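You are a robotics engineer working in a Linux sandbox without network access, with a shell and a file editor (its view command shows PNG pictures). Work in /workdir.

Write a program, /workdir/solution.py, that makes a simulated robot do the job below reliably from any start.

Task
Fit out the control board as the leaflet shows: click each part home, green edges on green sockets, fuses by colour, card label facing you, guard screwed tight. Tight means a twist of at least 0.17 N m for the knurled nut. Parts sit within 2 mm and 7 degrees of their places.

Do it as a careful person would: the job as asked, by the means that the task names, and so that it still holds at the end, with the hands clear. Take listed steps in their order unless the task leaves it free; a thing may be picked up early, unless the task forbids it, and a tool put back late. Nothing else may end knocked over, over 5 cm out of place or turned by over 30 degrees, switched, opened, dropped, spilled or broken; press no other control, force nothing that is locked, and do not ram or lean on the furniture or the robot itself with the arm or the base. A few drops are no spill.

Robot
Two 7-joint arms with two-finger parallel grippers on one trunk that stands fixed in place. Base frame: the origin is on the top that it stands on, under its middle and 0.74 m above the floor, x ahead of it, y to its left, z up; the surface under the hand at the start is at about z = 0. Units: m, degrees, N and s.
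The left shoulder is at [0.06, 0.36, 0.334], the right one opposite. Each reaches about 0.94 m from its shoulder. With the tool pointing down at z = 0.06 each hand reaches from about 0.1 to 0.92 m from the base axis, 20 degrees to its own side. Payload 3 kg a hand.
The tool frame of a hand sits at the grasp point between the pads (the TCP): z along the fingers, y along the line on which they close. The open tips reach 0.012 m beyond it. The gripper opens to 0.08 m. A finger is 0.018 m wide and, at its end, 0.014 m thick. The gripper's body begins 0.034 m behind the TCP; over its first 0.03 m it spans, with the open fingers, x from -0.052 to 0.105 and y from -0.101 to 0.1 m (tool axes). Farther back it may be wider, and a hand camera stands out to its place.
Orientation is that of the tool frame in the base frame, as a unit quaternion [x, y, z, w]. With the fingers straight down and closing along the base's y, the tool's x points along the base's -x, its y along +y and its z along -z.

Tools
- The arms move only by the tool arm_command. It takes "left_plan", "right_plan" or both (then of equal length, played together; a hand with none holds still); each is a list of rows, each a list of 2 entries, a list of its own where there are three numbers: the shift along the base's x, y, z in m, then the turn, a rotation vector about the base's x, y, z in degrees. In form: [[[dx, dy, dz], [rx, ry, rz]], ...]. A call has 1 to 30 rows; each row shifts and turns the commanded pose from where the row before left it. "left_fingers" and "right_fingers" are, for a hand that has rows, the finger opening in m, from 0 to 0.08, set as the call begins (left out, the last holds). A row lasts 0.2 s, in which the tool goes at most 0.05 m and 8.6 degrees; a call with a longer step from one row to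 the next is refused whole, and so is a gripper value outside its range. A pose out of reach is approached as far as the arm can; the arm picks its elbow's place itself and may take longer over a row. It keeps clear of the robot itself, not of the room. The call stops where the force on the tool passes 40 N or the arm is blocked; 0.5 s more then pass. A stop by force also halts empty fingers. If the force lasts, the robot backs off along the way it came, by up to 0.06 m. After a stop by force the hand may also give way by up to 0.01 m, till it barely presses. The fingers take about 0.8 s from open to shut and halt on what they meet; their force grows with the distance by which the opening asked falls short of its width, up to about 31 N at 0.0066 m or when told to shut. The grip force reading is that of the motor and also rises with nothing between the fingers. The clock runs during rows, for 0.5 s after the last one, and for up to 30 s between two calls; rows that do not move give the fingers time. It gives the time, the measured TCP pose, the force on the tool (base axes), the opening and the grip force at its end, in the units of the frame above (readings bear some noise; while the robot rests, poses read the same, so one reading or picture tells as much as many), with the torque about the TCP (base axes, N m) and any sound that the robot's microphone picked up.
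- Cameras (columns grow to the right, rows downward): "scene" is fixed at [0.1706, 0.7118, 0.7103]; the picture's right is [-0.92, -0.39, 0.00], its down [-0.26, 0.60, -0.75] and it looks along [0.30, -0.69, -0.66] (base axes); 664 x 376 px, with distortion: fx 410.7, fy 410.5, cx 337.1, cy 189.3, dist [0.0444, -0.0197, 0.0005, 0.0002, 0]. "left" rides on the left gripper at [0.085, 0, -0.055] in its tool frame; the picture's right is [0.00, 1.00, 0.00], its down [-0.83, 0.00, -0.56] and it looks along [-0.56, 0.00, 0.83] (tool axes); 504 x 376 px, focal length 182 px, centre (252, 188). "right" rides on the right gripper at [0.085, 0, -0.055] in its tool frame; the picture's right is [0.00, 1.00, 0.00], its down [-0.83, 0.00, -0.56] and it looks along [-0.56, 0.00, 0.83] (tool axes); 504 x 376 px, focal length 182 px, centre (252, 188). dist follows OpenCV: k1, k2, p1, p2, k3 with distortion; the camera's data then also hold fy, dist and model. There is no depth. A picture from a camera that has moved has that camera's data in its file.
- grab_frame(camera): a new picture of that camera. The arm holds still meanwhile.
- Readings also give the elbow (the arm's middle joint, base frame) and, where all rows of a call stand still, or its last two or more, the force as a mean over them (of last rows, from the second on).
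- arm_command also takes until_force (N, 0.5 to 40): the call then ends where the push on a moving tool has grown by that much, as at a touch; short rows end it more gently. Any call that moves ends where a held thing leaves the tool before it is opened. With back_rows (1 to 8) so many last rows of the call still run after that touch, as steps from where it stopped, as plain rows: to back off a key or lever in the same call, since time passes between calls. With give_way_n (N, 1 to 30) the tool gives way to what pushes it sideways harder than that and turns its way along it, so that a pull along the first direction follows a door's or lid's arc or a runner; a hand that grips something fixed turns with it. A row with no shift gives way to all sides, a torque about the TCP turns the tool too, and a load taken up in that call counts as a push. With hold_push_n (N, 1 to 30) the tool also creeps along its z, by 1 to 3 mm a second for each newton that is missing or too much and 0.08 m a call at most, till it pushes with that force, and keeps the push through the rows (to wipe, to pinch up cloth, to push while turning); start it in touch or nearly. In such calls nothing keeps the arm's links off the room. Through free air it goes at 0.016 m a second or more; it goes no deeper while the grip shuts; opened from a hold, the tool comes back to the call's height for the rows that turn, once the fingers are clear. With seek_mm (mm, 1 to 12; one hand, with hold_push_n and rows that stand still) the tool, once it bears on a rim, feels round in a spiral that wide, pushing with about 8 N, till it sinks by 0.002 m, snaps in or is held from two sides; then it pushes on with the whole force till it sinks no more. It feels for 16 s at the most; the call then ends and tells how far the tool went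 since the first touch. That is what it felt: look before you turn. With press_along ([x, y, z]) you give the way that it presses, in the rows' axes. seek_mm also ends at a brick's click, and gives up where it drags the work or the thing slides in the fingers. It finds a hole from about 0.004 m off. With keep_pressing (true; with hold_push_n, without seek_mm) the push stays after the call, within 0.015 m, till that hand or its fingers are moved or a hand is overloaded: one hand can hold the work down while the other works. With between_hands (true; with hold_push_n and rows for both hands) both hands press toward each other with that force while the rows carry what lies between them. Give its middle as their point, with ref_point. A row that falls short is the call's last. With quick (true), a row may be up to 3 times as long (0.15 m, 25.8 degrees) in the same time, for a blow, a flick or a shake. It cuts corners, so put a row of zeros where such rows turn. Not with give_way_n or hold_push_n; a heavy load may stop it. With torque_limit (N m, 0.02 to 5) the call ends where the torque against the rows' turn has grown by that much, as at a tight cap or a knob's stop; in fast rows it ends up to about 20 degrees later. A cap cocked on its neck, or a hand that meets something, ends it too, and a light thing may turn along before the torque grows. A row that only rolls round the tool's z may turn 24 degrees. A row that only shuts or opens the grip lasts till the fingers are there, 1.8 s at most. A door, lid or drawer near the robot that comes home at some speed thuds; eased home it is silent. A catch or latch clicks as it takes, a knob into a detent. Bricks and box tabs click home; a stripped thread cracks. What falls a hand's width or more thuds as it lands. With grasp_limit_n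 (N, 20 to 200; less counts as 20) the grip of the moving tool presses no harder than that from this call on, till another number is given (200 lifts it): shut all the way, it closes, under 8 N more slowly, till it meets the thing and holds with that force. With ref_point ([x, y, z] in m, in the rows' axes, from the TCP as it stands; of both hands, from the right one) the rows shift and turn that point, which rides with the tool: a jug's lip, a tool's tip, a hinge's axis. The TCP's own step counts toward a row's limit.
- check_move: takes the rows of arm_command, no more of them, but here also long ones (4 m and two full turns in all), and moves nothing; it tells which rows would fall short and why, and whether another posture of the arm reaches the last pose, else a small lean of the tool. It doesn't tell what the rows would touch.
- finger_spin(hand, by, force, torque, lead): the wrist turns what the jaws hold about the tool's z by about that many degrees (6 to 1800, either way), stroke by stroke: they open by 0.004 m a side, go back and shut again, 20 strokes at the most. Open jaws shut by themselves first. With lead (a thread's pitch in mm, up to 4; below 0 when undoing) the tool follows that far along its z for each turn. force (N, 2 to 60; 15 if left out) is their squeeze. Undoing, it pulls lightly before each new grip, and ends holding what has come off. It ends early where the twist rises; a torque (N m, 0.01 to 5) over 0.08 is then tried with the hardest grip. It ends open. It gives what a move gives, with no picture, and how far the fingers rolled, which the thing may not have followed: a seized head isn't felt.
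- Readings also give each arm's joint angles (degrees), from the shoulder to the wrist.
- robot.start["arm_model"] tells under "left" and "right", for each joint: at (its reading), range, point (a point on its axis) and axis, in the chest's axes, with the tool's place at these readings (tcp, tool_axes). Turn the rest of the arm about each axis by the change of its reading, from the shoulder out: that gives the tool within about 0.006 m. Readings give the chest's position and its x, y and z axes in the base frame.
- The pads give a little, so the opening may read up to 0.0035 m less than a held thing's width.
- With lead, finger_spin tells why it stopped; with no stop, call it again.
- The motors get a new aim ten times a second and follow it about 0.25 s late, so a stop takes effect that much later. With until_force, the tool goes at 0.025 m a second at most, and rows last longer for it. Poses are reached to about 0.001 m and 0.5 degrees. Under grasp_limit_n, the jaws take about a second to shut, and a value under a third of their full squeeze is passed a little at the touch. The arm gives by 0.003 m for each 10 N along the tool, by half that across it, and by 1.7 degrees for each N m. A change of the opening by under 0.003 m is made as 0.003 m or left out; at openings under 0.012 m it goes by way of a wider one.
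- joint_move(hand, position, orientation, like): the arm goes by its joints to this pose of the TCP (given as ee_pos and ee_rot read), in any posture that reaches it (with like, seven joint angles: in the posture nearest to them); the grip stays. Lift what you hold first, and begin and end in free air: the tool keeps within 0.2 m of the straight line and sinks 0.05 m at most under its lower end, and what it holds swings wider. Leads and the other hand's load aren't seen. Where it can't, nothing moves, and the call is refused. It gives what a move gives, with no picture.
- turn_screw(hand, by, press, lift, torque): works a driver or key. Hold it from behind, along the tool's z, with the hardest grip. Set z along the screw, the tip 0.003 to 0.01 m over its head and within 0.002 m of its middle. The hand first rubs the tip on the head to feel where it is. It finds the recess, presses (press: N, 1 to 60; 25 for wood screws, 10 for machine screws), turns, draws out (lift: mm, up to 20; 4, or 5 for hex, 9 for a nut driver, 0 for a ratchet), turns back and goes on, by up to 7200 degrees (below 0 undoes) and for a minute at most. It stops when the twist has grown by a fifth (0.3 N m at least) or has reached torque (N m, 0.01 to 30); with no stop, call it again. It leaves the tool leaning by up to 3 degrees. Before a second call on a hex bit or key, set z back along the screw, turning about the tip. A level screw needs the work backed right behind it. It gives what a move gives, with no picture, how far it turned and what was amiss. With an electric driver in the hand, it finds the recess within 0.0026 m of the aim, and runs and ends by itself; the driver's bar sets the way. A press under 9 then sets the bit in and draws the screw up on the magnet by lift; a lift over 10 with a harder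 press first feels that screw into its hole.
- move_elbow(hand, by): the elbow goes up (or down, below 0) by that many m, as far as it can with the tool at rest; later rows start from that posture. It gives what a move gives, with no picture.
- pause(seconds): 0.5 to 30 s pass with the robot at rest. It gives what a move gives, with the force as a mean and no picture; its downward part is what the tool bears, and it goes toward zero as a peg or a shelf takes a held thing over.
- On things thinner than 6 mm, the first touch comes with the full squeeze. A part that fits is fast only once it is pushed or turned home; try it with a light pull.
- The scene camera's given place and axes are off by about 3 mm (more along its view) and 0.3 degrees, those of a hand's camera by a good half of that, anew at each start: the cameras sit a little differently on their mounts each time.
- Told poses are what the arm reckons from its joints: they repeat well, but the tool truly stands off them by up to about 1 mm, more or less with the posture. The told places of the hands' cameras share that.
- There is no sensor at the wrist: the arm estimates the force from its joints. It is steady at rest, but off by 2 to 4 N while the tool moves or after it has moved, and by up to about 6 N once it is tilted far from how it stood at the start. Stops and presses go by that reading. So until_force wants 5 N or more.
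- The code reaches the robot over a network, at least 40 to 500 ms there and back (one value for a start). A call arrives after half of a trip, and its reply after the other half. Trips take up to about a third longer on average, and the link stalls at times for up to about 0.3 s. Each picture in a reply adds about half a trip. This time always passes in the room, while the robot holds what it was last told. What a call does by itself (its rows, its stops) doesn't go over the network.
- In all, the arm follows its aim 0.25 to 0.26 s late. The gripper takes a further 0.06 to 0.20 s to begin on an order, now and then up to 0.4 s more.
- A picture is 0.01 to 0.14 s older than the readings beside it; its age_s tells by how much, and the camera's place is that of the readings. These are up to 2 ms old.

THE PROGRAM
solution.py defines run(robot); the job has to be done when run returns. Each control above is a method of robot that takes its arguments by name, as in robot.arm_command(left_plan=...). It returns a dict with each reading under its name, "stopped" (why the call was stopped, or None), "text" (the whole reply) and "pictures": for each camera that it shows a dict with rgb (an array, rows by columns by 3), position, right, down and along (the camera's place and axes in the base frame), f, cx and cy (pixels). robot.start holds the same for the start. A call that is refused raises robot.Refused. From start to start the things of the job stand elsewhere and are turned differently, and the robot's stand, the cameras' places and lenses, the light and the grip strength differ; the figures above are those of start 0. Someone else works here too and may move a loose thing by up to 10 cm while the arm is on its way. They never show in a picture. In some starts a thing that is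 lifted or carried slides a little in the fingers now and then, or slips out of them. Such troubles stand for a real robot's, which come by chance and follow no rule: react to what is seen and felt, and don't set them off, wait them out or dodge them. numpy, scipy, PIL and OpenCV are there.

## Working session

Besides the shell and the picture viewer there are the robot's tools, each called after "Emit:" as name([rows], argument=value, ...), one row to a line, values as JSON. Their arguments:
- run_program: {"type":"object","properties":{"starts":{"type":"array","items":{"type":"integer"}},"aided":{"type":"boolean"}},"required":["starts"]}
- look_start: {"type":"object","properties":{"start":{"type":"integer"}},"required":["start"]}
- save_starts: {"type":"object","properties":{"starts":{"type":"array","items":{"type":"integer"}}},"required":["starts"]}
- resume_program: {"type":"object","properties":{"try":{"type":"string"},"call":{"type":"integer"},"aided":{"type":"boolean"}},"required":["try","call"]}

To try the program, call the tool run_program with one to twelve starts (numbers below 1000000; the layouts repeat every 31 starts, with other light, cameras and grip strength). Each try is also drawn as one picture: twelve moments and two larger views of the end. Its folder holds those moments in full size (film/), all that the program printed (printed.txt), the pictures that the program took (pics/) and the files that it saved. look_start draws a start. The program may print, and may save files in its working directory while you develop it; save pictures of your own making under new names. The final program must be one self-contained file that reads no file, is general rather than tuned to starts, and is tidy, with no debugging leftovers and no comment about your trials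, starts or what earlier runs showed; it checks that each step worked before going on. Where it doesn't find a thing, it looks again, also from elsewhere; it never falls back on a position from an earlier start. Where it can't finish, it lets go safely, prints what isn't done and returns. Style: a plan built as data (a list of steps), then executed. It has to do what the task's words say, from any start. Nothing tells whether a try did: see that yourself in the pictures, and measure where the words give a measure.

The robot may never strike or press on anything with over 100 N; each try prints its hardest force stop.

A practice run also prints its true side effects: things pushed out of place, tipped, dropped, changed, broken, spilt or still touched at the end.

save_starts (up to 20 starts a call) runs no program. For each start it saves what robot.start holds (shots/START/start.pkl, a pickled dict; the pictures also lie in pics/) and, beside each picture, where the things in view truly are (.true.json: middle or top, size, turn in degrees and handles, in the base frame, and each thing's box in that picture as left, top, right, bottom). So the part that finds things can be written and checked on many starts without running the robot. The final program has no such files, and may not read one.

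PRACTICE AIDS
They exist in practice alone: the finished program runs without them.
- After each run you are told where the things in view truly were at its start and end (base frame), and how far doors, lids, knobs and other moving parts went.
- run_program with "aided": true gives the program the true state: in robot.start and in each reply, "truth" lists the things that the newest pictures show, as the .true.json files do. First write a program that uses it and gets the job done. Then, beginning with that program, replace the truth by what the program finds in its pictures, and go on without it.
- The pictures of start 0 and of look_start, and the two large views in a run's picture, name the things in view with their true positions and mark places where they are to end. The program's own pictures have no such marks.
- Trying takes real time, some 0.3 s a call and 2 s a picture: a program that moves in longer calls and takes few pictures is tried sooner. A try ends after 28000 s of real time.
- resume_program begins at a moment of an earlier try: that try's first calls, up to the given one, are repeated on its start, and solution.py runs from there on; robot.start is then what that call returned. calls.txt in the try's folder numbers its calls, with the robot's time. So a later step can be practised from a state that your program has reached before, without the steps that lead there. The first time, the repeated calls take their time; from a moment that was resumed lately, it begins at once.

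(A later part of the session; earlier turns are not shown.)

```bash
cd /workdir; cat > base.py <<'E'
import numpy as np, cv2, pickle, time
from scipy.spatial.transform import Rotation as Rot
def Rz(d): return Rot.from_euler('z',d,degrees=True).as_matrix()
def Ry(d): return Rot.from_euler('y',d,degrees=True).as_matrix()
def Rx(d): return Rot.from_euler('x',d,degrees=True).as_matrix()
DOWN=np.diag([-1.,1,-1])
CAM=np.array([0.085,0,-0.055])
class Rb:
    def __init__(s,robot):
        s.r=robot; s.last=robot.start; s.n=0
    def pose(s,h):
        return np.array(s.last[h+'_ee_pos']),Rot.from_quat(s.last[h+'_ee_rot']).as_matrix()
    def go(s,h,p,R,step=0.04,**kw):
        p0,R0=s.pose(h)
        d=np.array(p)-p0; rv=Rot.from_matrix(R@R0.T).as_rotvec(degrees=True)
        n=int(max(1,np.ceil(np.linalg.norm(d)/step),np.ceil(np.linalg.norm(rv)/8)))
        rows=[[list(d/n),list(rv/n)]]*n
        t=time.time()
        for i in range(0,n,30):
            s.last=s.r.arm_command(**{h+'_plan':rows[i:i+30]},**kw)
        p1,R1=s.pose(h)
        print('go',h,np.round(p,4),'err',np.round((p1-p)*1000,1),round(np.degrees(Rot.from_matrix(R@R1.T).magnitude()),2),s.last['stopped'],list(s.last.get('pictures',{})),'t',s.last['clock'],s.last[h+'_joint angles'])
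        return s.last
    def pic(s,c,name):
        r=s.r.grab_frame(camera=c)
        p=r['pictures'][c]
        cv2.imwrite(name+'.png',p['rgb'][:,:,::-1])
        pickle.dump(dict(p,truth=r.get('truth'),reads={k:v for k,v in s.last.items() if k not in('pictures',)}),open(name+'.pkl','wb'))
        return p
E
cat base.py > solution.py; cat >> solution.py <<'E'
def run(robot):
    b=Rb(robot)
    print(robot.start.get('truth'))
    lf=[t for t in robot.start['truth'] if t['name']=='leaflet'][0]
    c=np.array(lf['centre']); yaw=lf['yaw']+90
    Y=Rz(yaw)
    n=Y@np.array([-0.81,0,0.59]); up=Y@np.array([0.59,0,0.81]); left=Y@np.array([0,1.,0])
    h='left'
    p0,R0=b.pose(h)
    r=b.go(h,[0.35,0.15,0.33],DOWN); print(r['text'])
    b.pic(h,'x_over')
    R=Y@Ry(-20)@DOWN
    k=0
    for u in (0.08,0,-0.09):
        for l in (0.135,0,-0.135):
            cam=c+n*0.125+up*(u+0.025)+left*l
            b.go(h,cam-R@CAM,R)
            b.pic(h,f'x_leaf{k}'); k+=1
    r=robot.grab_frame(camera='left'); print(r.keys(), r['text'])
E
```

```text
(no output)
```

Emit:
run_program(starts=[2], aided=true)

```text
start 2: the program ran to its end; ended at 20 s after 21 calls; force stops 0; side effects: none; picture: runs/004_start2/film.png
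truly, at the start (base frame, m): driver guard middle [0.509, -0.313, 0.005], turned -173.0 degrees; stepper driver middle [0.248, 0.232, 0.008], turned -112.0 degrees; stepper driver middle [0.13, -0.122, 0.008], turned -101.0 degrees; stepper driver middle [0.238, 0.29, 0.008], turned 33.0 degrees; stepper driver middle [0.458, 0.268, 0.008], turned 16.0 degrees; stepper driver middle [0.149, 0.214, 0.008], turned -139.0 degrees; fuse middle [0.368, -0.259, 0.002], turned -117.0 degrees; fuse middle [0.323, -0.207, 0.002], turned 125.0 degrees; wireless module middle [0.427, 0.214, 0.007], turned 22.0 degrees; memory card middle [0.276, -0.321, 0.021], turned -89.0 degrees; knurled nut middle [0.05, -0.167, 0.007], turned -49.0 degrees; knurled nut middle [0.226, -0.175, 0.007], turned 178.0 degrees; leaflet middle [0.639, 0.06, 0.133], turned -99.0 degrees; slot rack middle [0.276, -0.271, 0.009], turned -89.0 degrees
truly, at the end (base frame, m): driver guard middle [0.509, -0.313, 0.005], turned -173.0 degrees; stepper driver middle [0.248, 0.232, 0.008], turned -112.0 degrees; stepper driver middle [0.13, -0.122, 0.008], turned -101.0 degrees; stepper driver middle [0.238, 0.29, 0.008], turned 33.0 degrees; stepper driver middle [0.149, 0.214, 0.008], turned -139.0 degrees; fuse middle [0.368, -0.259, 0.002], turned -117.0 degrees; fuse middle [0.323, -0.207, 0.002], turned 125.0 degrees; wireless module middle [0.427, 0.214, 0.007], turned 22.0 degrees; memory card middle [0.276, -0.321, 0.021], turned -89.0 degrees; knurled nut middle [0.05, -0.167, 0.007], turned -49.0 degrees; knurled nut middle [0.226, -0.175, 0.007], turned 178.0 degrees; leaflet middle [0.664, 0.043, 0.133], turned -101.0 degrees; slot rack middle [0.276, -0.271, 0.009], turned -89.0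 degrees
0.007], 'size': [0.025, 0.025, 0.014], 'yaw': -49.0, 'tilt': 0, 'foot_top_z': [0.0, 0.014]}, {'name': 'knurled nut', 'centre': [0.226, -0.175, 0.007], 'size': [0.025, 0.025, 0.014], 'yaw': 178.0, 'tilt': 0, 'foot_top_z': [0.0, 0.014]}, {'name': 'leaflet', 'centre': [0.639, 0.06, 0.133], 'size': [0.42, 0.193, 0.265], 'yaw': -99.0, 'tilt': 0, 'foot_top_z': [0.0, 0.265]}, {'name': 'slot rack', 'centre': [0.276, -0.271, 0.009], 'size': [0.15, 0.032, 0.018], 'yaw': -89.0, 'tilt': 0, 'foot_top_z': [0.0, 0.018]}]
go left [0.35 0.15 0.33] err [-0.1  0.   0.7] 0.36 None [] t 1.8 [27.5, -34.6, 7.9, 151.8, 5.0, 62.3, 31.7]
clock: 1.8
left_ee_pos: [0.3499, 0.15, 0.3307]
left_ee_rot: [0.0, 1.0, -0.001, 0.003]
left_contact_force: [1.5, -1.4, -0.2]
left_wrist_torque: [0.11, 0.2, -0.23]
left_opening: 0.08
left_grip_force: 0.0
left_joint angles: [27.5, -34.6, 7.9, 151.8, 5.0, 62.3, 31.7]
left_elbow: [-0.0451, 0.4019, 0.641]
right_ee_pos: [0.4511, -0.5006, 0.3329]
right_ee_rot: [0.0, 1.0, 0.0, -0.001]
right_contact_force: [0.5, -1.4, 1.0]
right_wrist_torque: [0.13, 0.06, 0.06]
right_opening: 0.08
right_grip_force: 0.0
right_joint angles: [-20.0, -22.9, 0.2, 142.4, 0.1, 60.6, -19.9]
right_elbow: [0.0161, -0.3441, 0.6571]
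left joints allow a turn about the tool's z of: [300.0, -130.0]
chest position: [-0.0, 0.0002, 0.3341]
chest axes: [[1.0, 0.0, 0.0], [0.0, 1.0, 0.0], [0.0, 0.0, 1.0]]
go left [0.7188 0.184  0.2692] err [ 0.5 -1.   1.2] 0.39 None [] t 4.6 [15.0, 18.4, 0.2, 109.7, -4.1, 32.6, 9.5]
go left [0.6977 0.0507 0.2692] err [ 0.1 -0.3 -1.3] 0.23 None [] t 6.3 [26.0, 22.9, 0.7, 102.9, -10.8, 35.5, 25.2]
go left [ 0.6765 -0.0826  0.2692] err [-0.6  0.3 -0.5] 0.15 None [] t 7.9 [36.0, 32.2, 1.3, 87.4, -14.5, 43.6, 37.0]
go left [0.6722 0.1914 0.2044] err [0.5 0.6 0.1] 0.09 None [] t 10.3 [14.2, 17.3, 1.0, 122.8, -6.5, 20.1, 11.8]
go left [0.651  0.0581 0.2044] err [-0.5 -1.2 -0.2] 0.23 None [] t 12.0 [28.2, 21.6, -0.9, 115.4, -14.5, 24.8, 30.7]
go left [ 0.6299 -0.0752  0.2044] err [0.8 0.9 0.2] 0.45 None [] t 13.6 [40.7, 29.9, -2.8, 101.4, -16.1, 31.9, 42.1]
go left [0.6197 0.1997 0.1315] err [-0.4  0.5  0.4] 0.18 None [] t 16.1 [15.8, 19.7, -1.1, 133.7, -12.3, 6.8, 17.6]
go left [0.5986 0.0664 0.1315] err [ 0.1 -0.3 -0.3] 0.15 None [] t 17.7 [36.0, 23.7, -8.1, 126.1, -17.1, 12.2, 36.2]
go left [ 0.5775 -0.0669  0.1315] err [ 0.  -0.1  0. ] 0.15 None [] t 19.3 [47.9, 31.1, -8.5, 112.2, -17.6, 21.0, 47.9]
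dict_keys(['stopped', 'text', 'taken', 'truth', 'pictures']) taken
```

```bash
cd /workdir; ls runs/004_start2 runs/004_start2/*/; cat runs/004_start2/calls.txt | cut -c1-200 | head; cd runs/004_start2; python3 -c "
import cv2, numpy as np
ims=[cv2.rotate(cv2.imread(f'x_leaf{i}.png'),cv2.ROTATE_180) for i in range(9)]
cv2.imwrite('/workdir/tmp/m0.png',np.vstack([np.hstack(ims[i:i+3]) for i in (0,3,6)]))
"
```

```text
runs/004_start2:
calls.txt
film
film.png
pics
printed.txt
solution.py
x_leaf0.pkl
x_leaf0.png
x_leaf1.pkl
x_leaf1.png
x_leaf2.pkl
x_leaf2.png
x_leaf3.pkl
x_leaf3.png
x_leaf4.pkl
x_leaf4.png
x_leaf5.pkl
x_leaf5.png
x_leaf6.pkl
x_leaf6.png
x_leaf7.pkl
x_leaf7.png
x_leaf8.pkl
x_leaf8.png
x_over.pkl
x_over.png

runs/004_start2/film/:
00_0s.png
01_0s.png
02_6s.png
03_6s.png
04_6s.png
05_12s.png
06_12s.png
07_18s.png
08_18s.png
09_18s.png
10_20s.png
11_20s.png

runs/004_start2/pics/:
000_left.json
000_left.png
000_right.json
000_right.png
000_scene.json
000_scene.png
002_left.json
002_left.png
004_left.json
004_left.png
007_left.json
007_left.png
009_left.json
009_left.png
011_left.json
011_left.png
014_left.json
014_left.png
016_left.json
016_left.png
018_left.json
018_left.png
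021_left.json
021_left.png
023_left.json
023_left.png
024_left.json
024_left.png
1 1.8 s arm_command
2 1.9 s grab_frame
3 4.6 s arm_command
4 4.8 s grab_frame
5 6.3 s arm_command
6 6.4 s grab_frame
7 7.9 s arm_command
8 8.0 s grab_frame
9 10.3 s arm_command
10 10.5 s grab_frame
```

View /workdir/tmp/m0.png

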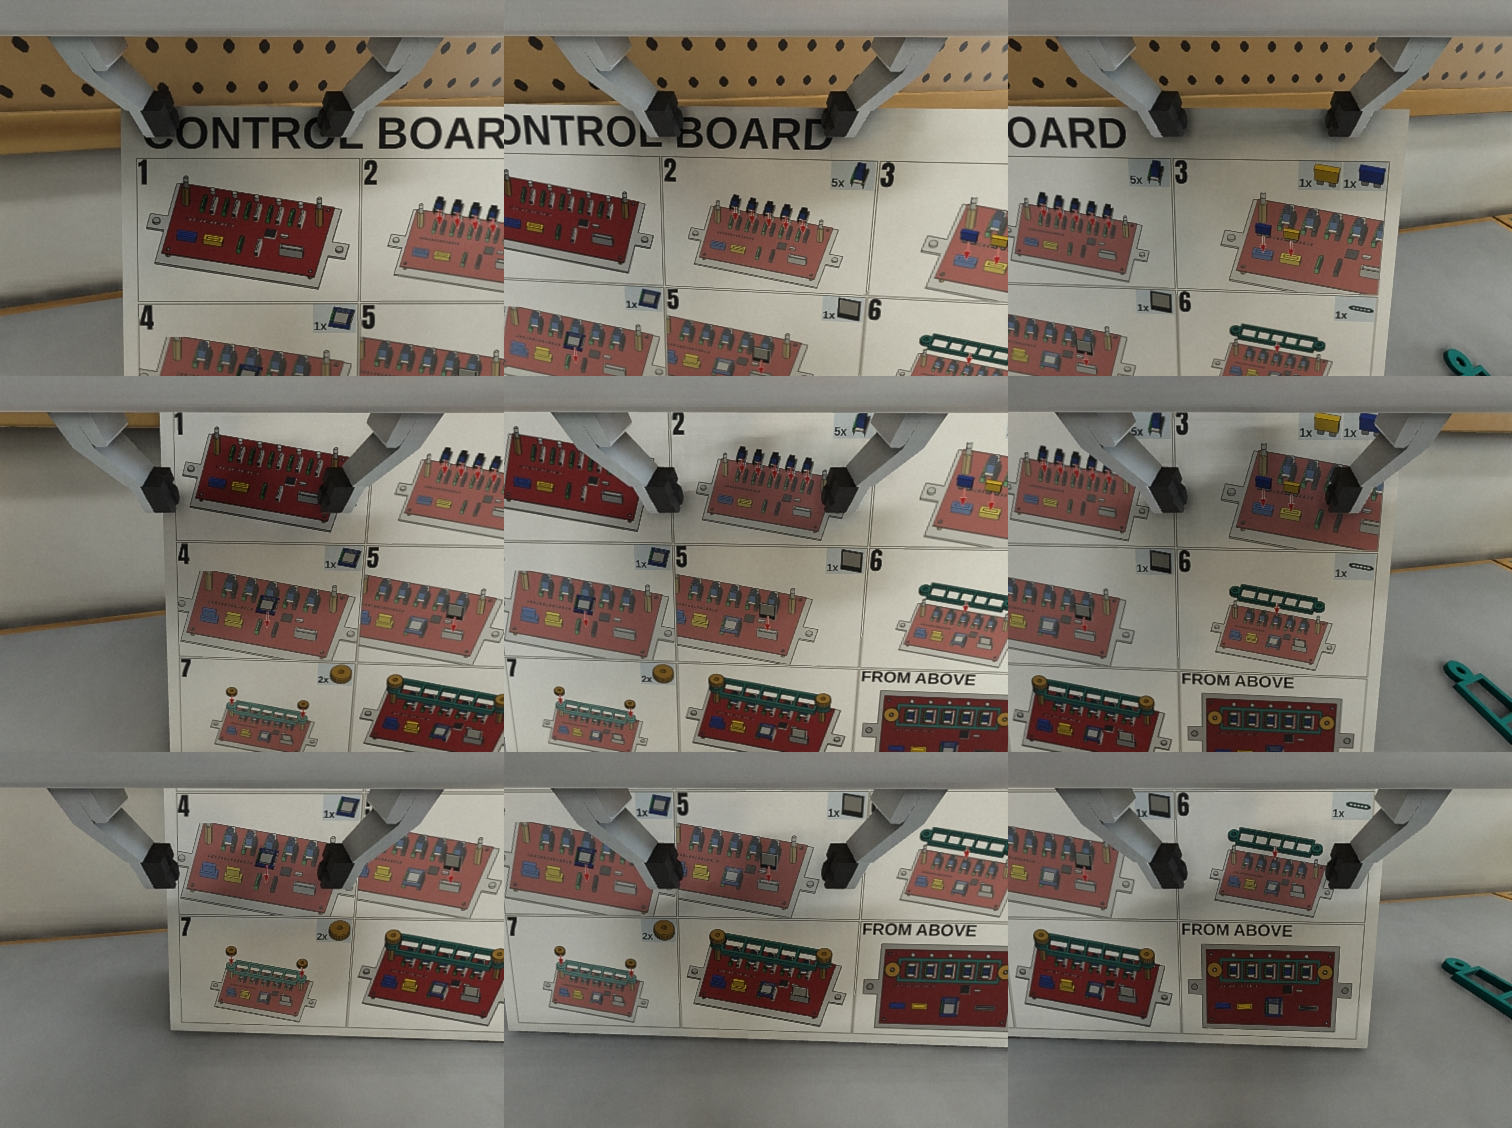

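```bash
cd /workdir; cat >> base.py <<'E'
CR=np.array([[0,1,0],[-0.83,0,-0.56],[-0.56,0,0.83]]); CR=CR/np.linalg.norm(CR,axis=1)[:,None]
def look_pose(target,dist,yaw,tilt):
    R=Rz(yaw)@Ry(tilt)@DOWN
    al=R@CR[2]
    cam=np.array(target)-al*dist
    return cam-R@CAM,R
E
cat base.py > solution.py; cat >> solution.py <<'E'
def run(robot):
    b=Rb(robot)
    T=robot.start['truth']
    def th(n,i=0): return [t for t in T if t['name']==n][i]
    h='left'
    b.go(h,[0.35,0.15,0.33],DOWN)
    bd=np.array([0.30,-0.01,0.02])
    b.go(h,*look_pose(bd,0.3,0,34)); b.pic(h,'x_b0')
    b.go(h,*look_pose(bd,0.13,0,34)); b.pic(h,'x_b1')
    b.go(h,*look_pose(bd,0.14,0,0)); b.pic(h,'x_b2')
    d=th('stepper driver',2); c=d['centre']
    b.go(h,[0.3,0.25,0.15],DOWN)
    for k,y in enumerate((33,-57,-147)):
        b.go(h,*look_pose(c,0.105,y,15)); b.pic(h,f'x_d{k}')
        p,R=b.pose(h); b.go(h,p+[0,0,0.08],R)
    c=th('wireless module')['centre']
    b.go(h,[0.4,0.25,0.15],Rz(-60)@DOWN)
    b.go(h,*look_pose(c,0.105,22,15)); b.pic(h,f'x_w0')
    b.go(h,[0.35,0.3,0.25],DOWN)
    h='right'
    b.go(h,[0.35,-0.3,0.25],DOWN)
    b.go(h,*look_pose([0.276,-0.29,0.02],0.125,0,0)); b.pic(h,f'x_c0')
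    b.go(h,*look_pose([0.345,-0.23,0.0],0.11,0,20)); b.pic(h,f'x_f0')
    b.go(h,[0.3,-0.2,0.15],DOWN)
    b.go(h,*look_pose([0.226,-0.175,0.007],0.11,60,15)); b.pic(h,f'x_n0')
    b.go(h,[0.35,-0.3,0.2],DOWN)
    b.go(h,*look_pose([0.5,-0.313,0.0],0.15,0,25)); b.pic(h,f'x_g0')
E
```

```text
(no output)
```

Emit:
run_program(starts=[2], aided=true)

```text
start 2: the program ran to its end; ended at 41 s after 32 calls; force stops 0; side effects: none; picture: runs/005_start2/film.png
truly, at the start (base frame, m): driver guard middle [0.509, -0.313, 0.005], turned -173.0 degrees; stepper driver middle [0.248, 0.232, 0.008], turned -112.0 degrees; stepper driver middle [0.13, -0.122, 0.008], turned -101.0 degrees; stepper driver middle [0.238, 0.29, 0.008], turned 33.0 degrees; stepper driver middle [0.458, 0.268, 0.008], turned 16.0 degrees; stepper driver middle [0.149, 0.214, 0.008], turned -139.0 degrees; fuse middle [0.368, -0.259, 0.002], turned -117.0 degrees; fuse middle [0.323, -0.207, 0.002], turned 125.0 degrees; wireless module middle [0.427, 0.214, 0.007], turned 22.0 degrees; memory card middle [0.276, -0.321, 0.021], turned -89.0 degrees; knurled nut middle [0.05, -0.167, 0.007], turned -49.0 degrees; knurled nut middle [0.226, -0.175, 0.007], turned 178.0 degrees; leaflet middle [0.639, 0.06, 0.133], turned -99.0 degrees; slot rack middle [0.276, -0.271, 0.009], turned -89.0 degrees
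truly, at the end (base frame, m): driver guard middle [0.509, -0.313, 0.005], turned -173.0 degrees; stepper driver middle [0.248, 0.232, 0.008], turned -112.0 degrees; stepper driver middle [0.13, -0.122, 0.008], turned -101.0 degrees; stepper driver middle [0.238, 0.29, 0.008], turned 33.0 degrees; stepper driver middle [0.458, 0.268, 0.008], turned 16.0 degrees; stepper driver middle [0.149, 0.214, 0.008], turned -139.0 degrees; fuse middle [0.368, -0.259, 0.002], turned -117.0 degrees; wireless module middle [0.427, 0.214, 0.007], turned 22.0 degrees; knurled nut middle [0.05, -0.167, 0.007], turned -49.0 degrees; knurled nut middle [0.226, -0.175, 0.007], turned 178.0 degrees; clamp knob middle [0.32, 0.568, 0.099], turned -90.0 degrees; new gear middle [0.32, 0.568, 0.072], turned -82.0 degrees; gear guard middle [0.32, 0.589, 0.088], turned -90.0 degrees; leaflet middle [0.639, 0.06, 0.133], turned -99.0 degrees
go left [0.35 0.15 0.33] err [-0.1  0.   0.7] 0.36 None [] t 1.8 [27.5, -34.6, 7.9, 151.8, 5.0, 62.3, 31.7]
go left [ 0.3397 -0.01    0.2269] err [ 0.4 -1.1 -0.9] 0.52 None [] t 3.4 [33.0, 8.2, 11.5, 124.0, 22.1, 74.8, 33.5]
go left [ 0.3397 -0.01    0.0569] err [0.4 0.  0.5] 0.49 None [] t 5.3 [33.6, 27.9, 11.7, 125.6, 22.9, 54.2, 27.3]
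go left [ 0.3067 -0.01    0.0811] err [-0.5  0.6 -0.5] 0.38 None [] t 7.1 [54.1, 13.1, 1.9, 147.8, -2.3, 19.0, 58.3]
go left [0.3  0.25 0.15] err [-0.2  0.6  0.1] 0.34 None [] t 10.7 [-28.1, -65.0, 75.3, 173.8, 72.8, 67.0, -21.7]
go left [0.2662 0.3083 0.0321] err [ 13.9 -23.7  47.3] 14.36 None [] t 12.1 [-45.6, -67.0, 94.4, 173.3, 89.7, 75.6, -17.8]
go left [0.2801 0.2846 0.1594] err [  0.    0.  -66.7] 0.11 None [] t 13.2 [-43.4, -74.5, 92.3, 173.9, 89.0, 83.3, -17.0]
go left [0.2563 0.2618 0.0321] err [-0.2 -0.4 -0.3] 0.32 None [] t 15.9 [-41.8, -57.6, 111.3, 168.6, 85.6, 56.4, -75.2]
go left [0.2561 0.2614 0.1118] err [-0.2 -0.2  0.1] 0.16 None [] t 17.3 [-25.1, -60.9, 85.7, 173.8, 66.2, 66.2, -67.9]
go left [0.2098 0.2717 0.0321] err [40.6 -9.3 69.8] 77.2 None [] t 18.5 [-18.8, -98.7, 101.0, 173.7, 86.5, 99.1, -84.6]
go left [0.2504 0.2624 0.1819] err [-0.9  0.5 -0.5] 0.25 None [] t 19.7 [-21.4, -93.2, 77.4, 173.1, 62.8, 96.1, -85.7]
go left [0.4  0.25 0.15] err [-100.5    8.    21.4] 12.37 None [] t 20.7 [-33.4, -80.7, 78.1, 168.5, 66.0, 83.6, -87.3]
go left [0.4582 0.2266 0.0311] err [-0.5  0.9  0.2] 0.41 None [] t 25.2 [-31.3, 30.0, 41.0, 141.8, -24.1, 30.6, 52.7]
go left [0.35 0.3  0.25] err [-0.3 -0.5 -0.6] 0.54 None [] t 27.6 [-25.1, -51.0, 40.6, 167.0, 35.6, 61.2, -16.0]
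go right [ 0.35 -0.3   0.25] err [ 0.2 -0.1  0.1] 0.16 None [] t 29.6 [-2.8, -42.6, 16.6, 168.6, 13.7, 53.6, 1.3]
go right [ 0.2911 -0.29    0.0686] err [20.8 -4.2 64.9] 0.11 None [] t 31.6 [-41.0, -77.0, 84.5, 173.8, 83.0, 77.6, -34.7]
go right [ 0.3794 -0.23    0.026 ] err [-60.2 -56.8  95.8] 17.94 None [] t 32.6 [-44.8, -75.9, 87.6, 170.8, 83.9, 78.1, -35.1]
go right [ 0.3  -0.2   0.15] err [-0.2 -0.1  0.6] 0.38 None [] t 34.0 [-27.5, -76.0, 81.5, 168.8, 78.9, 77.7, -15.9]
go right [ 0.242  -0.1473  0.0359] err [ 0.3  0.1 -0.4] 0.54 None [] t 36.7 [-36.1, -51.6, 109.6, 159.0, 74.7, 54.8, -58.4]
go right [ 0.35 -0.3   0.2 ] err [ 0.4 -1.   1.2] 0.34 None [] t 39.2 [-43.5, -62.6, 65.1, 167.3, 59.7, 68.5, -30.8]
go right [ 0.5303 -0.313   0.0624] err [ 0.4  0.5 -0.4] 0.37 None [] t 41.0 [-113.3, -56.1, 115.6, 119.1, 52.1, 75.2, -30.7]
```

```bash
cd /workdir; cat > mont.py <<'E'
import cv2,sys,numpy as np
# usage: mont.py cols scale file[:x0,y0,x1,y1] ...
cols=int(sys.argv[1]); sc=float(sys.argv[2]); ims=[]
for a in sys.argv[3:]:
    f,*c=a.split(':'); im=cv2.imread(f)
    if c:
        x0,y0,x1,y1=map(int,c[0].split(',')); im=im[max(y0,0):y1,max(x0,0):x1]
    ims.append(cv2.resize(im,None,fx=sc,fy=sc,interpolation=cv2.INTER_CUBIC if sc>1 else cv2.INTER_AREA))
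H=max(i.shape[0] for i in ims); W=max(i.shape[1] for i in ims)
rows=(len(ims)+cols-1)//cols
out=np.zeros((H*rows,W*cols,3),np.uint8)
for k,i in enumerate(ims): out[k//cols*H:k//cols*H+i.shape[0],k%cols*W:k%cols*W+i.shape[1]]=i
cv2.imwrite('/workdir/tmp/m.png',out); print(out.shape)
E
cd runs/005_start2; python3 ../../mont.py 3 1 x_b0.png x_b2.png x_d0.png x_d1.png x_w0.png x_c0.png x_f0.png x_n0.png x_g0.png; cp ../../tmp/m.png ../../tmp/m0.png;  python3 ../../mont.py 1 3.5 x_b1.png:90,70,450,300
```

```text
(1128, 1512, 3)
(805, 1260, 3)
```

View /workdir/tmp/m0.png

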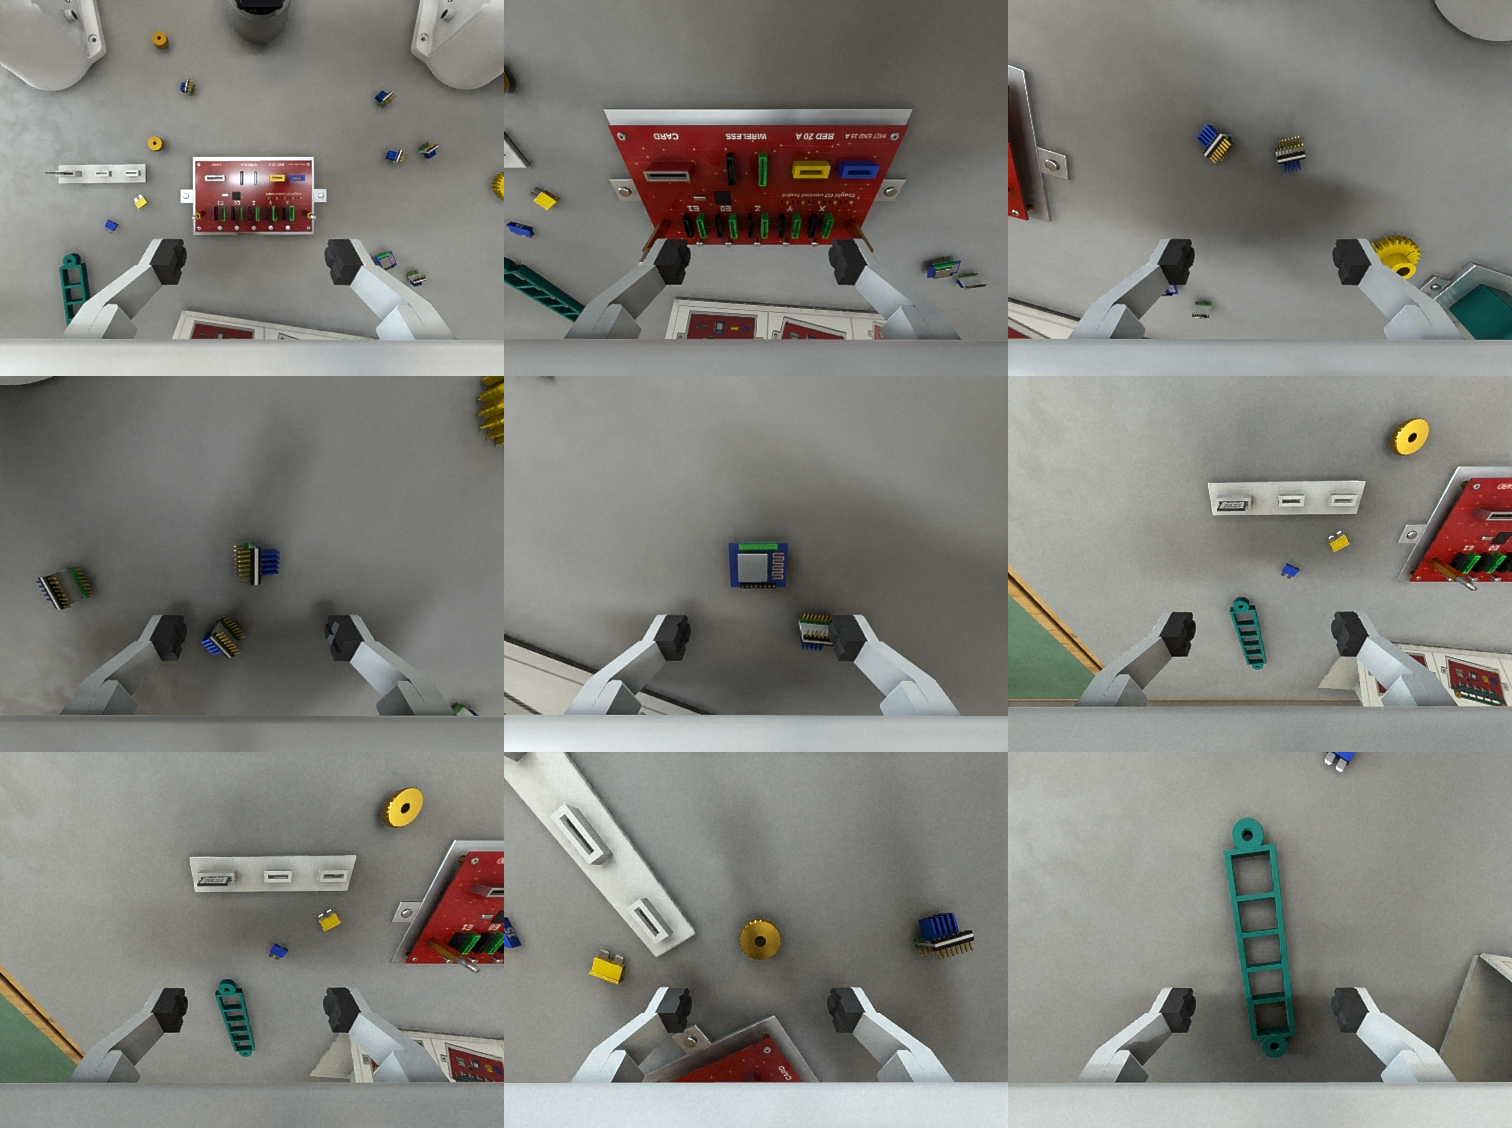

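View /workdir/tmp/m.png

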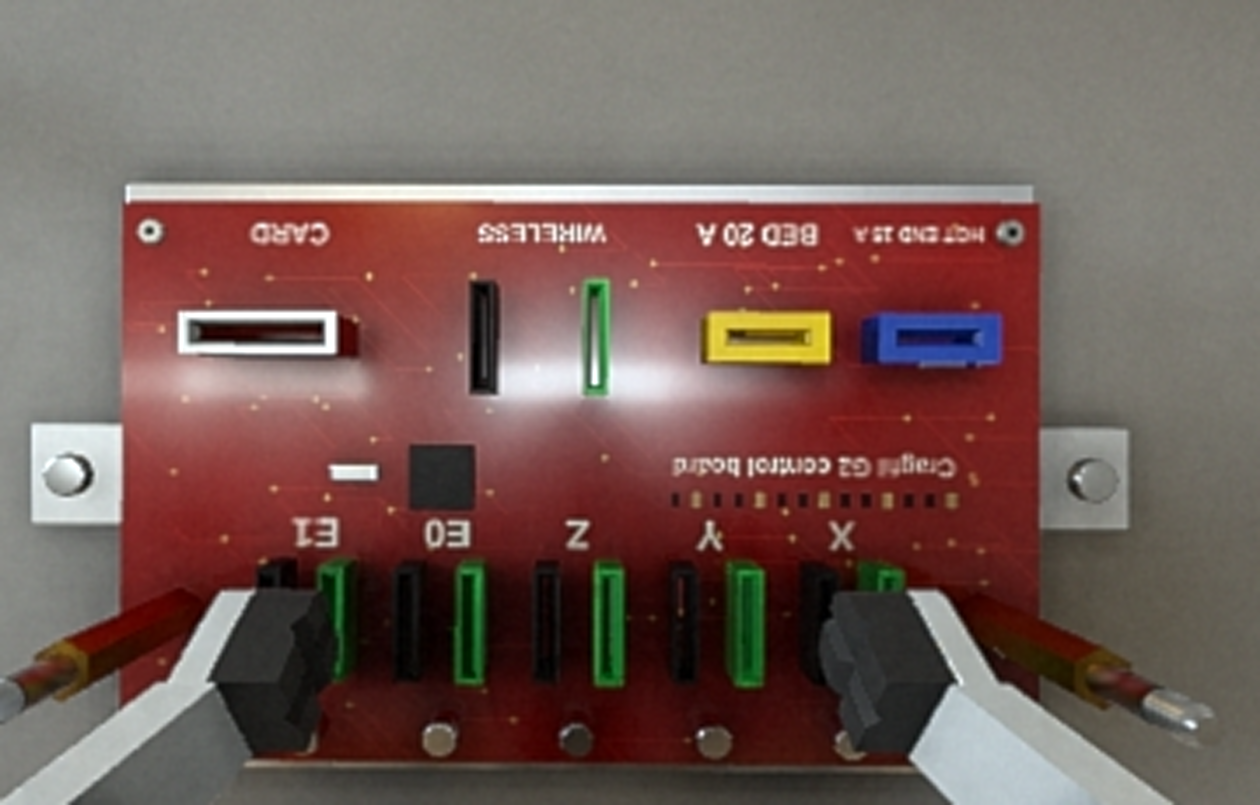

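```bash
cd /workdir; cat > tmp/kin0.py <<'E'
import pickle,numpy as np,glob
from scipy.spatial.transform import Rotation as Rot
np.set_printoptions(precision=4,suppress=True,linewidth=150)
def fk(m,q):
    R=np.eye(3);t=np.zeros(3);pts=[];ax=[]
    for i in range(7):
        a=np.array(m['axis'][i]);a/=np.linalg.norm(a);p=np.array(m['point'][i])
        pts.append(R@p+t);ax.append(R@a)
        Ri=Rot.from_rotvec(a*np.radians(q[i]-m['at'][i])).as_matrix()
        t=R@(p-Ri@p)+t;R=R@Ri
    return R@np.array(m['tcp'])+t,R@np.array(m['tool_axes']).T,np.array(pts),np.array(ax)
for st in (0,2):
  s=pickle.load(open(f'shots/{st}/start.pkl','rb'))
  for h in('left','right'):
    p,R,pts,ax=fk(s['arm_model'][h],np.zeros(7)); print(h,p);print(np.hstack([pts,ax]));print(R)
for f in sorted(glob.glob('runs/005_start2/x_*.pkl')):
    d=pickle.load(open(f,'rb'));r=d['reads']
    for h in('left','right'):
        p,R,_,_=fk(s['arm_model'][h],r[h+'_joint angles'])
        Rm=Rot.from_quat(r[h+'_ee_rot']).as_matrix()
        if np.linalg.norm(np.array(r[h+'_ee_pos'])-d['position'])<0.12:
            C=np.array([d['right'],d['down'],d['along']])
            print(f[-8:],h,(p+[0,0,.334]-r[h+'_ee_pos'])*1000,np.degrees(Rot.from_matrix(R@Rm.T).magnitude()).round(2),'cam',Rm.T@(d['position']-r[h+'_ee_pos']),(C@Rm)[2],(C@Rm)[0])
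E
python3 tmp/kin0.py; python3 mont.py 2 2 shots/9/pics/000_scene.png:340,0,600,180 shots/4/pics/000_scene.png:200,120,460,300 shots/7/pics/000_scene.png:170,190,430,370 shots/3/pics/000_scene.png:300,190,560,370
```

```text
left [-0.0279  0.3599  0.9071]
[[ 0.06    0.36    0.      0.      0.     -1.    ]
 [ 0.06    0.36    0.     -0.      1.      0.    ]
 [ 0.06    0.36    0.316  -0.0001 -0.     -1.    ]
 [ 0.1426  0.36    0.3161 -0.0001  1.      0.    ]
 [ 0.0601  0.3599  0.7    -0.0001  0.0001 -1.    ]
 [ 0.0601  0.3599  0.7    -0.0001  1.      0.    ]
 [-0.0278  0.3599  0.8071 -0.0002  0.0001 -1.    ]]
[[ 1.     -0.0001  0.0002]
 [ 0.0001  1.     -0.0001]
 [-0.0002  0.0001  1.    ]]
right [-0.0279 -0.36    0.907 ]
[[ 0.06   -0.36    0.      0.      0.      1.    ]
 [ 0.06   -0.36    0.     -0.0001  1.      0.    ]
 [ 0.06   -0.36    0.316  -0.      0.      1.    ]
 [ 0.1425 -0.36    0.316  -0.0001  1.     -0.    ]
 [ 0.0601 -0.36    0.7     0.      0.0001  1.    ]
 [ 0.0601 -0.36    0.7    -0.0001  1.     -0.0001]
 [-0.0279 -0.36    0.807   0.      0.0001  1.    ]]
[[ 1.     -0.0001  0.    ]
 [ 0.0001  1.      0.0001]
 [-0.     -0.0001  1.    ]]
left [-0.0281  0.36    0.9071]
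[[ 0.06    0.36    0.      0.      0.     -1.    ]
 [ 0.06    0.36    0.      0.      1.      0.    ]
 [ 0.06    0.36    0.316  -0.0001 -0.     -1.    ]
 [ 0.1425  0.36    0.316   0.0001  1.      0.0001]
 [ 0.0599  0.36    0.7001  0.      0.0001 -1.    ]
 [ 0.0599  0.36    0.7001  0.0002  1.      0.    ]
 [-0.028   0.36    0.8071  0.      0.     -1.    ]]
[[ 1.      0.0001 -0.    ]
 [-0.0001  1.     -0.    ]
 [ 0.      0.      1.    ]]
right [-0.0281 -0.3601  0.9072]
[[ 0.06   -0.36    0.      0.      0.      1.    ]
 [ 0.06   -0.36    0.     -0.      1.      0.    ]
 [ 0.06   -0.36    0.3161 -0.0001 -0.      1.    ]
 [ 0.1425 -0.36    0.3161 -0.0001  1.      0.0001]
 [ 0.0599 -0.3601  0.7001 -0.     -0.0002  1.    ]
 [ 0.0599 -0.3601  0.7001 -0.      1.      0.0001]
 [-0.028  -0.36    0.8072 -0.     -0.0001  1.    ]]
[[ 1.      0.0001 -0.    ]
 [-0.0001  1.     -0.0001]
 [ 0.      0.0001  1.    ]]
x_b0.pkl left [ 0.0384 -0.4117  0.681 ] 0.18 cam [ 0.0857  0.0009 -0.056 ] [-0.5626 -0.0026  0.8268] [0.0006 1.     0.0035]
x_b1.pkl left [-0.1609  0.0549 -0.1128] 0.09 cam [ 0.0858  0.0008 -0.0554] [-0.563  -0.0002  0.8265] [0.0005 1.     0.0005]
x_b2.pkl left [ 0.3262  0.1444 -0.1294] 0.06 cam [ 0.0853  0.0008 -0.0557] [-0.5614 -0.0015  0.8275] [-0.0011  1.      0.001 ]
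x_c0.pkl right [ 0.1946 -0.8127  0.005 ] 0.16 cam [ 0.084   0.0004 -0.0549] [-0.5612 -0.0003  0.8277] [-0.0011  1.     -0.0004]
x_d0.pkl left [-0.1275  0.0113 -0.073 ] 0.14 cam [ 0.0856  0.0003 -0.0556] [-0.5609  0.001   0.828 ] [-0.0005  1.     -0.0015]
x_d1.pkl left [ 0.0129  0.1767 -0.0968] 0.11 cam [ 0.085   0.0008 -0.0559] [-0.5593 -0.0035  0.8289] [-0.0031  1.      0.0023]
x_d2.pkl left [-0.0246 -0.4249 -0.0819] 0.05 cam [ 0.0856  0.0005 -0.0555] [-0.562  -0.0016  0.8271] [0.0003 1.     0.002 ]
x_f0.pkl right [-0.2709 -0.3975 -0.22  ] 0.13 cam [ 0.0843  0.0003 -0.0547] [-0.5615 -0.0006  0.8275] [-0.0008  1.      0.0002]
x_g0.pkl right [-0.1425 -0.3011  0.1574] 0.1 cam [ 0.0848  0.0004 -0.0546] [-0.5647  0.0011  0.8254] [-0.0006  1.     -0.0016]
x_n0.pkl right [-0.3738 -0.4644 -0.2581] 0.09 cam [ 0.0846  0.0009 -0.0547] [-0.5627  0.0003  0.8267] [-0.0005  1.0001 -0.0006]
x_w0.pkl left [ 0.3081  0.1709 -0.1606] 0.06 cam [ 0.0853  0.0006 -0.0556] [-0.5627  0.0003  0.8267] [ 0.0003  1.     -0.0002]
(720, 1040, 3)
```

View /workdir/tmp/m.png

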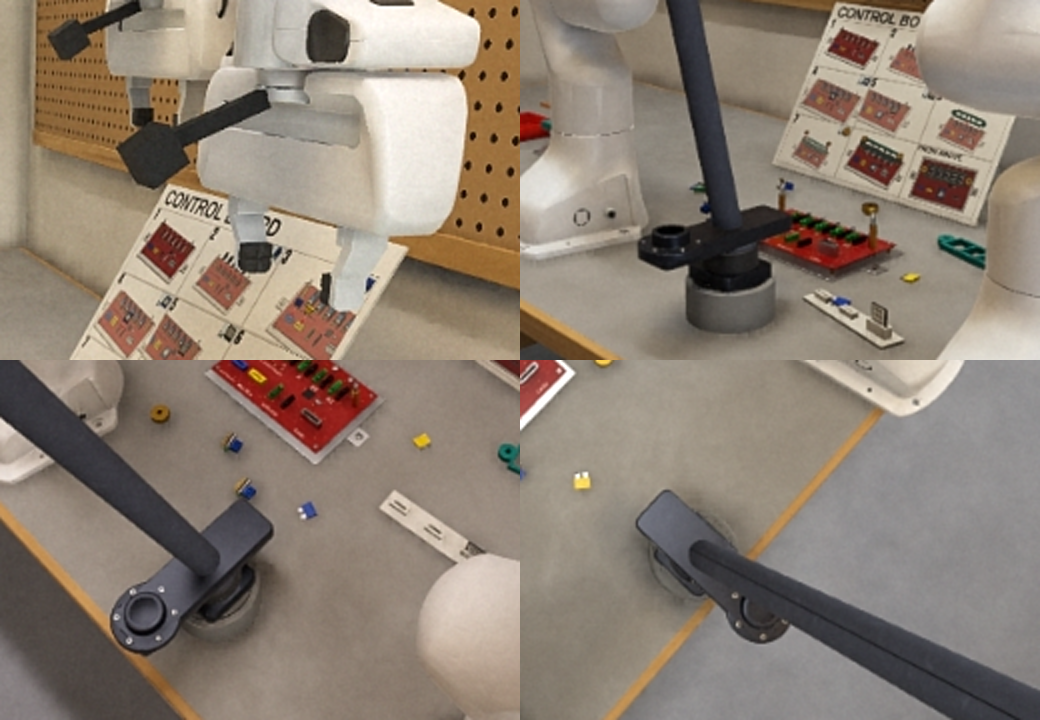

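View /workdir/runs/003_start2/pics/000_scene.png

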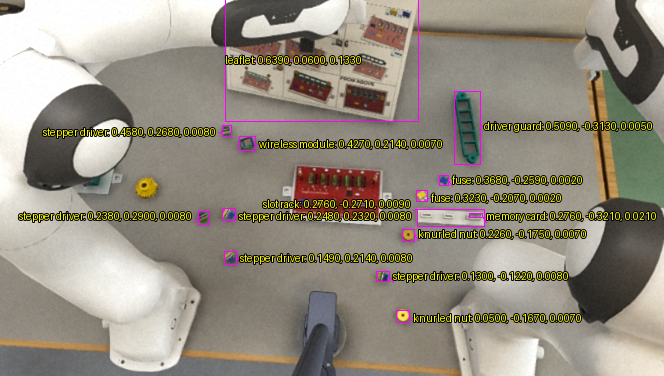

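```bash
cd /workdir; cat > base.py <<'E'
import numpy as np, cv2, pickle, time
from scipy.spatial.transform import Rotation as Rot
np.set_printoptions(precision=4,suppress=True,linewidth=170)
def _rot(i,j,a):
    a=np.radians(np.asarray(a,float)); R=np.zeros(a.shape+(3,3)); R[...,3-i-j,3-i-j]=1
    R[...,i,i]=R[...,j,j]=np.cos(a); R[...,j,i]=np.sin(a); R[...,i,j]=-np.sin(a); return R
def Rx(a): return _rot(1,2,a)
def Ry(a): return _rot(2,0,a)
def Rz(a): return _rot(0,1,a)
DOWN=np.diag([-1.,1,-1])
CAM=np.array([0.085,0,-0.055])
CR=np.array([[0,1,0],[-0.827,0,-0.562],[-0.562,0,0.827]]); CR=CR/np.linalg.norm(CR,axis=1)[:,None]
SH={'left':np.array([0.06,0.36,0.334]),'right':np.array([0.06,-0.36,0.334])}
SG={'left':np.array([-1,1,-1,1,-1,1,-1.]),'right':np.ones(7)}
LIM=np.array([[-164,164],[-99,99],[-164,164],[6,174],[-164,164],[-33,179],[-209,119.]])
def fk(h,q):
    q=np.asarray(q,float)*SG[h]
    R3=Rz(q[...,0])@Ry(q[...,1])@Rz(q[...,2]); E=SH[h]+R3@[0.0825,0,0.316]
    R4=R3@Ry(q[...,3]); W=E+R4@[-0.0825,0,0.384]
    R6=R4@Rz(q[...,4])@Ry(q[...,5])
    return W+R6@[-0.088,0,0.207],R6@Rz(q[...,6]),E,W
def ik(h,p,R,step=1.0):
    q7=np.arange(LIM[6,0],LIM[6,1],step)*SG[h][6]
    R6=R@Rz(-q7); v=np.asarray(p)-R6@[-0.088,0,0.207]-SH[h]
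    a,b=np.hypot(0.0825,0.316),np.hypot(0.0825,0.384)
    c=((v*v).sum(1)-a*a-b*b)/(2*a*b); ok=abs(c)<1
    q4=np.degrees(np.arccos(np.clip(c,-1,1))+np.arctan2(0.0825,0.316)+np.arctan2(0.0825,0.384))
    v4=np.array([-0.0825,0,0.384])+Ry(-q4)@[0.0825,0,0.316]; v6=np.einsum('nji,nj->ni',R6,v)
    s=-v6[:,1]/v4[:,0]; ok&=abs(s)<1; s=np.degrees(np.arcsin(np.clip(s,-1,1)))
    out=[]
    for q5 in (s,np.where(s>0,180,-180)-s):
        q6=np.degrees(np.arctan2(v4[:,0]*np.cos(np.radians(q5)),v4[:,2])-np.arctan2(v6[:,0],v6[:,2])); q6=(q6+107)%360-107
        R3=R6@Ry(-q6)@Rz(-q5)@Ry(-q4)
        for g in (1,-1):
            q1=np.degrees(np.arctan2(g*R3[:,1,2],g*R3[:,0,2])); q2=g*np.degrees(np.arccos(np.clip(R3[:,2,2],-1,1))); q3=np.degrees(np.arctan2(g*R3[:,2,1],-g*R3[:,2,0]))
            out.append(np.stack([q1,q2,q3,q4,q5,q6,q7],1)[ok]*SG[h])
    Q=np.vstack(out); return Q[((Q>LIM[:,0])&(Q<LIM[:,1])).all(1)]
def best(h,p,R,near=None):
    Q=ik(h,p,R)
    if not len(Q): return None
    m=np.minimum(Q-LIM[:,0],LIM[:,1]-Q); E=fk(h,Q)[2]
    c=(np.maximum(0,12-m)**2).sum(1)*10+(Q[:,2]**2+Q[:,4]**2*0.5+Q[:,0]**2*.2)*0.02+(0.7-E[:,2])*100
    return Q[np.argmin(c)]
def look_pose(target,dist,yaw,tilt,off=0):
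    R=Rz(yaw)@Ry(tilt)@DOWN
    al=R@Ry(off)@CR[2]
    cam=np.array(target)-al*dist
    return cam-R@CAM,R
class Rb:
    def __init__(s,robot):
        s.r=robot; s.last=robot.start; s.n=0
    def pose(s,h):
        return np.array(s.last[h+'_ee_pos']),Rot.from_quat(s.last[h+'_ee_rot']).as_matrix()
    def rep(s,tag,h,p,R):
        p1,R1=s.pose(h)
        print(tag,h,np.round(p,4),'err',np.round((p1-p)*1000,1),round(np.degrees(Rot.from_matrix(R@R1.T).magnitude()),2),s.last['stopped'],'t',s.last['clock'],s.last[h+'_joint angles'],'F',s.last[h+'_contact_force'],'op',s.last[h+'_opening'],s.last[h+'_grip_force'],[l for l in s.last['text'].split('\n') if not l.startswith(('left','right','chest','clock'))])
    def go(s,h,p,R,step=0.04,still=0,fingers=None,**kw):
        p0,R0=s.pose(h); p=np.array(p)
        d=p-p0; rv=Rot.from_matrix(R@R0.T).as_rotvec(degrees=True)
        n=int(max(1,np.ceil(np.linalg.norm(d)/step),np.ceil(np.linalg.norm(rv)/8)))
        rows=[[list(d/n),list(rv/n)]]*n+[[[0,0,0],[0,0,0]]]*still
        if fingers is not None: kw[h+'_fingers']=fingers
        for i in range(0,len(rows),30):
            s.last=s.r.arm_command(**{h+'_plan':rows[i:i+30]},**kw)
        s.rep('go',h,p,R)
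        return s.last
    def grip(s,h,w,n=5,**kw):
        s.last=s.r.arm_command(**{h+'_plan':[[[0,0,0],[0,0,0]]]*n,h+'_fingers':w},**kw); s.rep('grip',h,*s.pose(h))
    def jm(s,h,p,R):
        q=best(h,p,R)
        if q is None: print('NO IK',h,p); return False
        try: s.last=s.r.joint_move(hand=h,position=list(p),orientation=list(Rot.from_matrix(R).as_quat()),like=list(q))
        except s.r.Refused as e: print('REFUSED',h,p,q.round(),e); return False
        s.rep('jm '+str(q.round()),h,p,R); return True
    def pic(s,c,name):
        s.last=s.r.pause(seconds=0.5)
        r=s.r.grab_frame(camera=c)
        p=r['pictures'][c]
        cv2.imwrite(name+'.png',p['rgb'][:,:,::-1])
        pickle.dump(dict(p,truth=r.get('truth'),reads={k:v for k,v in s.last.items() if k not in('pictures',)}),open(name+'.pkl','wb'))
        return p
E
python3 - <<'E'
from base import *
for h in SH:
    p,R=np.array([0.35,0.1,0.05]),Rz(40)@DOWN
    t=time.time();Q=ik(h,p,R);print(len(Q),time.time()-t,abs(fk(h,Q)[0]-p).max(),abs(fk(h,Q)[1]-R).max(),best(h,p,R))
print(fk('left',[4.4, 5.4, 5.4, 122.6, -0.6, 52.0, 10.2]))
print(look_pose([0,0,0.008],0.07,0,0,34))
E
cat base.py > solution.py; cat >> solution.py <<'E'
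def run(robot):
    b=Rb(robot)
    T=robot.start['truth']
    def th(n,i=0): return [t for t in T if t['name']==n][i]
    t0=time.time()
    h='left'
    b.jm(h,[0.3,0.0,0.3],DOWN); b.pic(h,'x_top')
    b.jm(h,[0.4,0.3,0.3],DOWN)
    h='right'
    b.jm(h,[0.3,-0.1,0.25],DOWN)
    bd=np.array([0.30,-0.005,0.02])
    for k,(y,t,d) in enumerate([(0,25,0.17),(0,0,0.17),(60,15,0.17),(90,15,0.17),(150,10,0.17),(-60,15,0.17),(-90,10,0.17)]):
        p,R=look_pose(bd,d,y,t,10)
        if b.jm(h,p+[0,0,0.05],R):
            b.go(h,p,R); b.pic(h,f'x_b{k}'); b.go(h,p+[0,0,0.05],R)
    print(time.time()-t0)
    d=th('stepper driver',2); c=d['centre']
    for k,y in enumerate((33,123,213)):
        p,R=look_pose(c,0.075,y,0,30)
        if b.jm(h,p+[0,0,0.12],R):
            b.go(h,p,R); b.pic(h,f'x_d{k}'); b.go(h,p+[0,0,0.12],R)
    b.jm(h,[0.4,-0.3,0.3],DOWN)
    print(time.time()-t0)
E
```

```text
252 0.0009188652038574219 4.996003610813204e-16 6.661338147750939e-16 [ 35.1831  13.8039   5.0422 156.444   -7.0227   9.8762  87.    ]
151 0.002097606658935547 4.996003610813204e-16 6.661338147750939e-16 [ 50.585   28.5376   6.437  127.2816  -7.4167  24.5139  23.    ]
(array([0.6053, 0.2666, 0.2627]), array([[-1.    , -0.001 ,  0.0003],
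       [-0.001 ,  1.    , -0.0007],
       [-0.0003, -0.0007, -1.    ]]), array([0.1706, 0.3437, 0.6409]), array([0.5187, 0.2822, 0.4696]))
(array([0.0848, 0.    , 0.023 ]), array([[-1.,  0.,  0.],
       [ 0.,  1.,  0.],
       [ 0.,  0., -1.]]))
```

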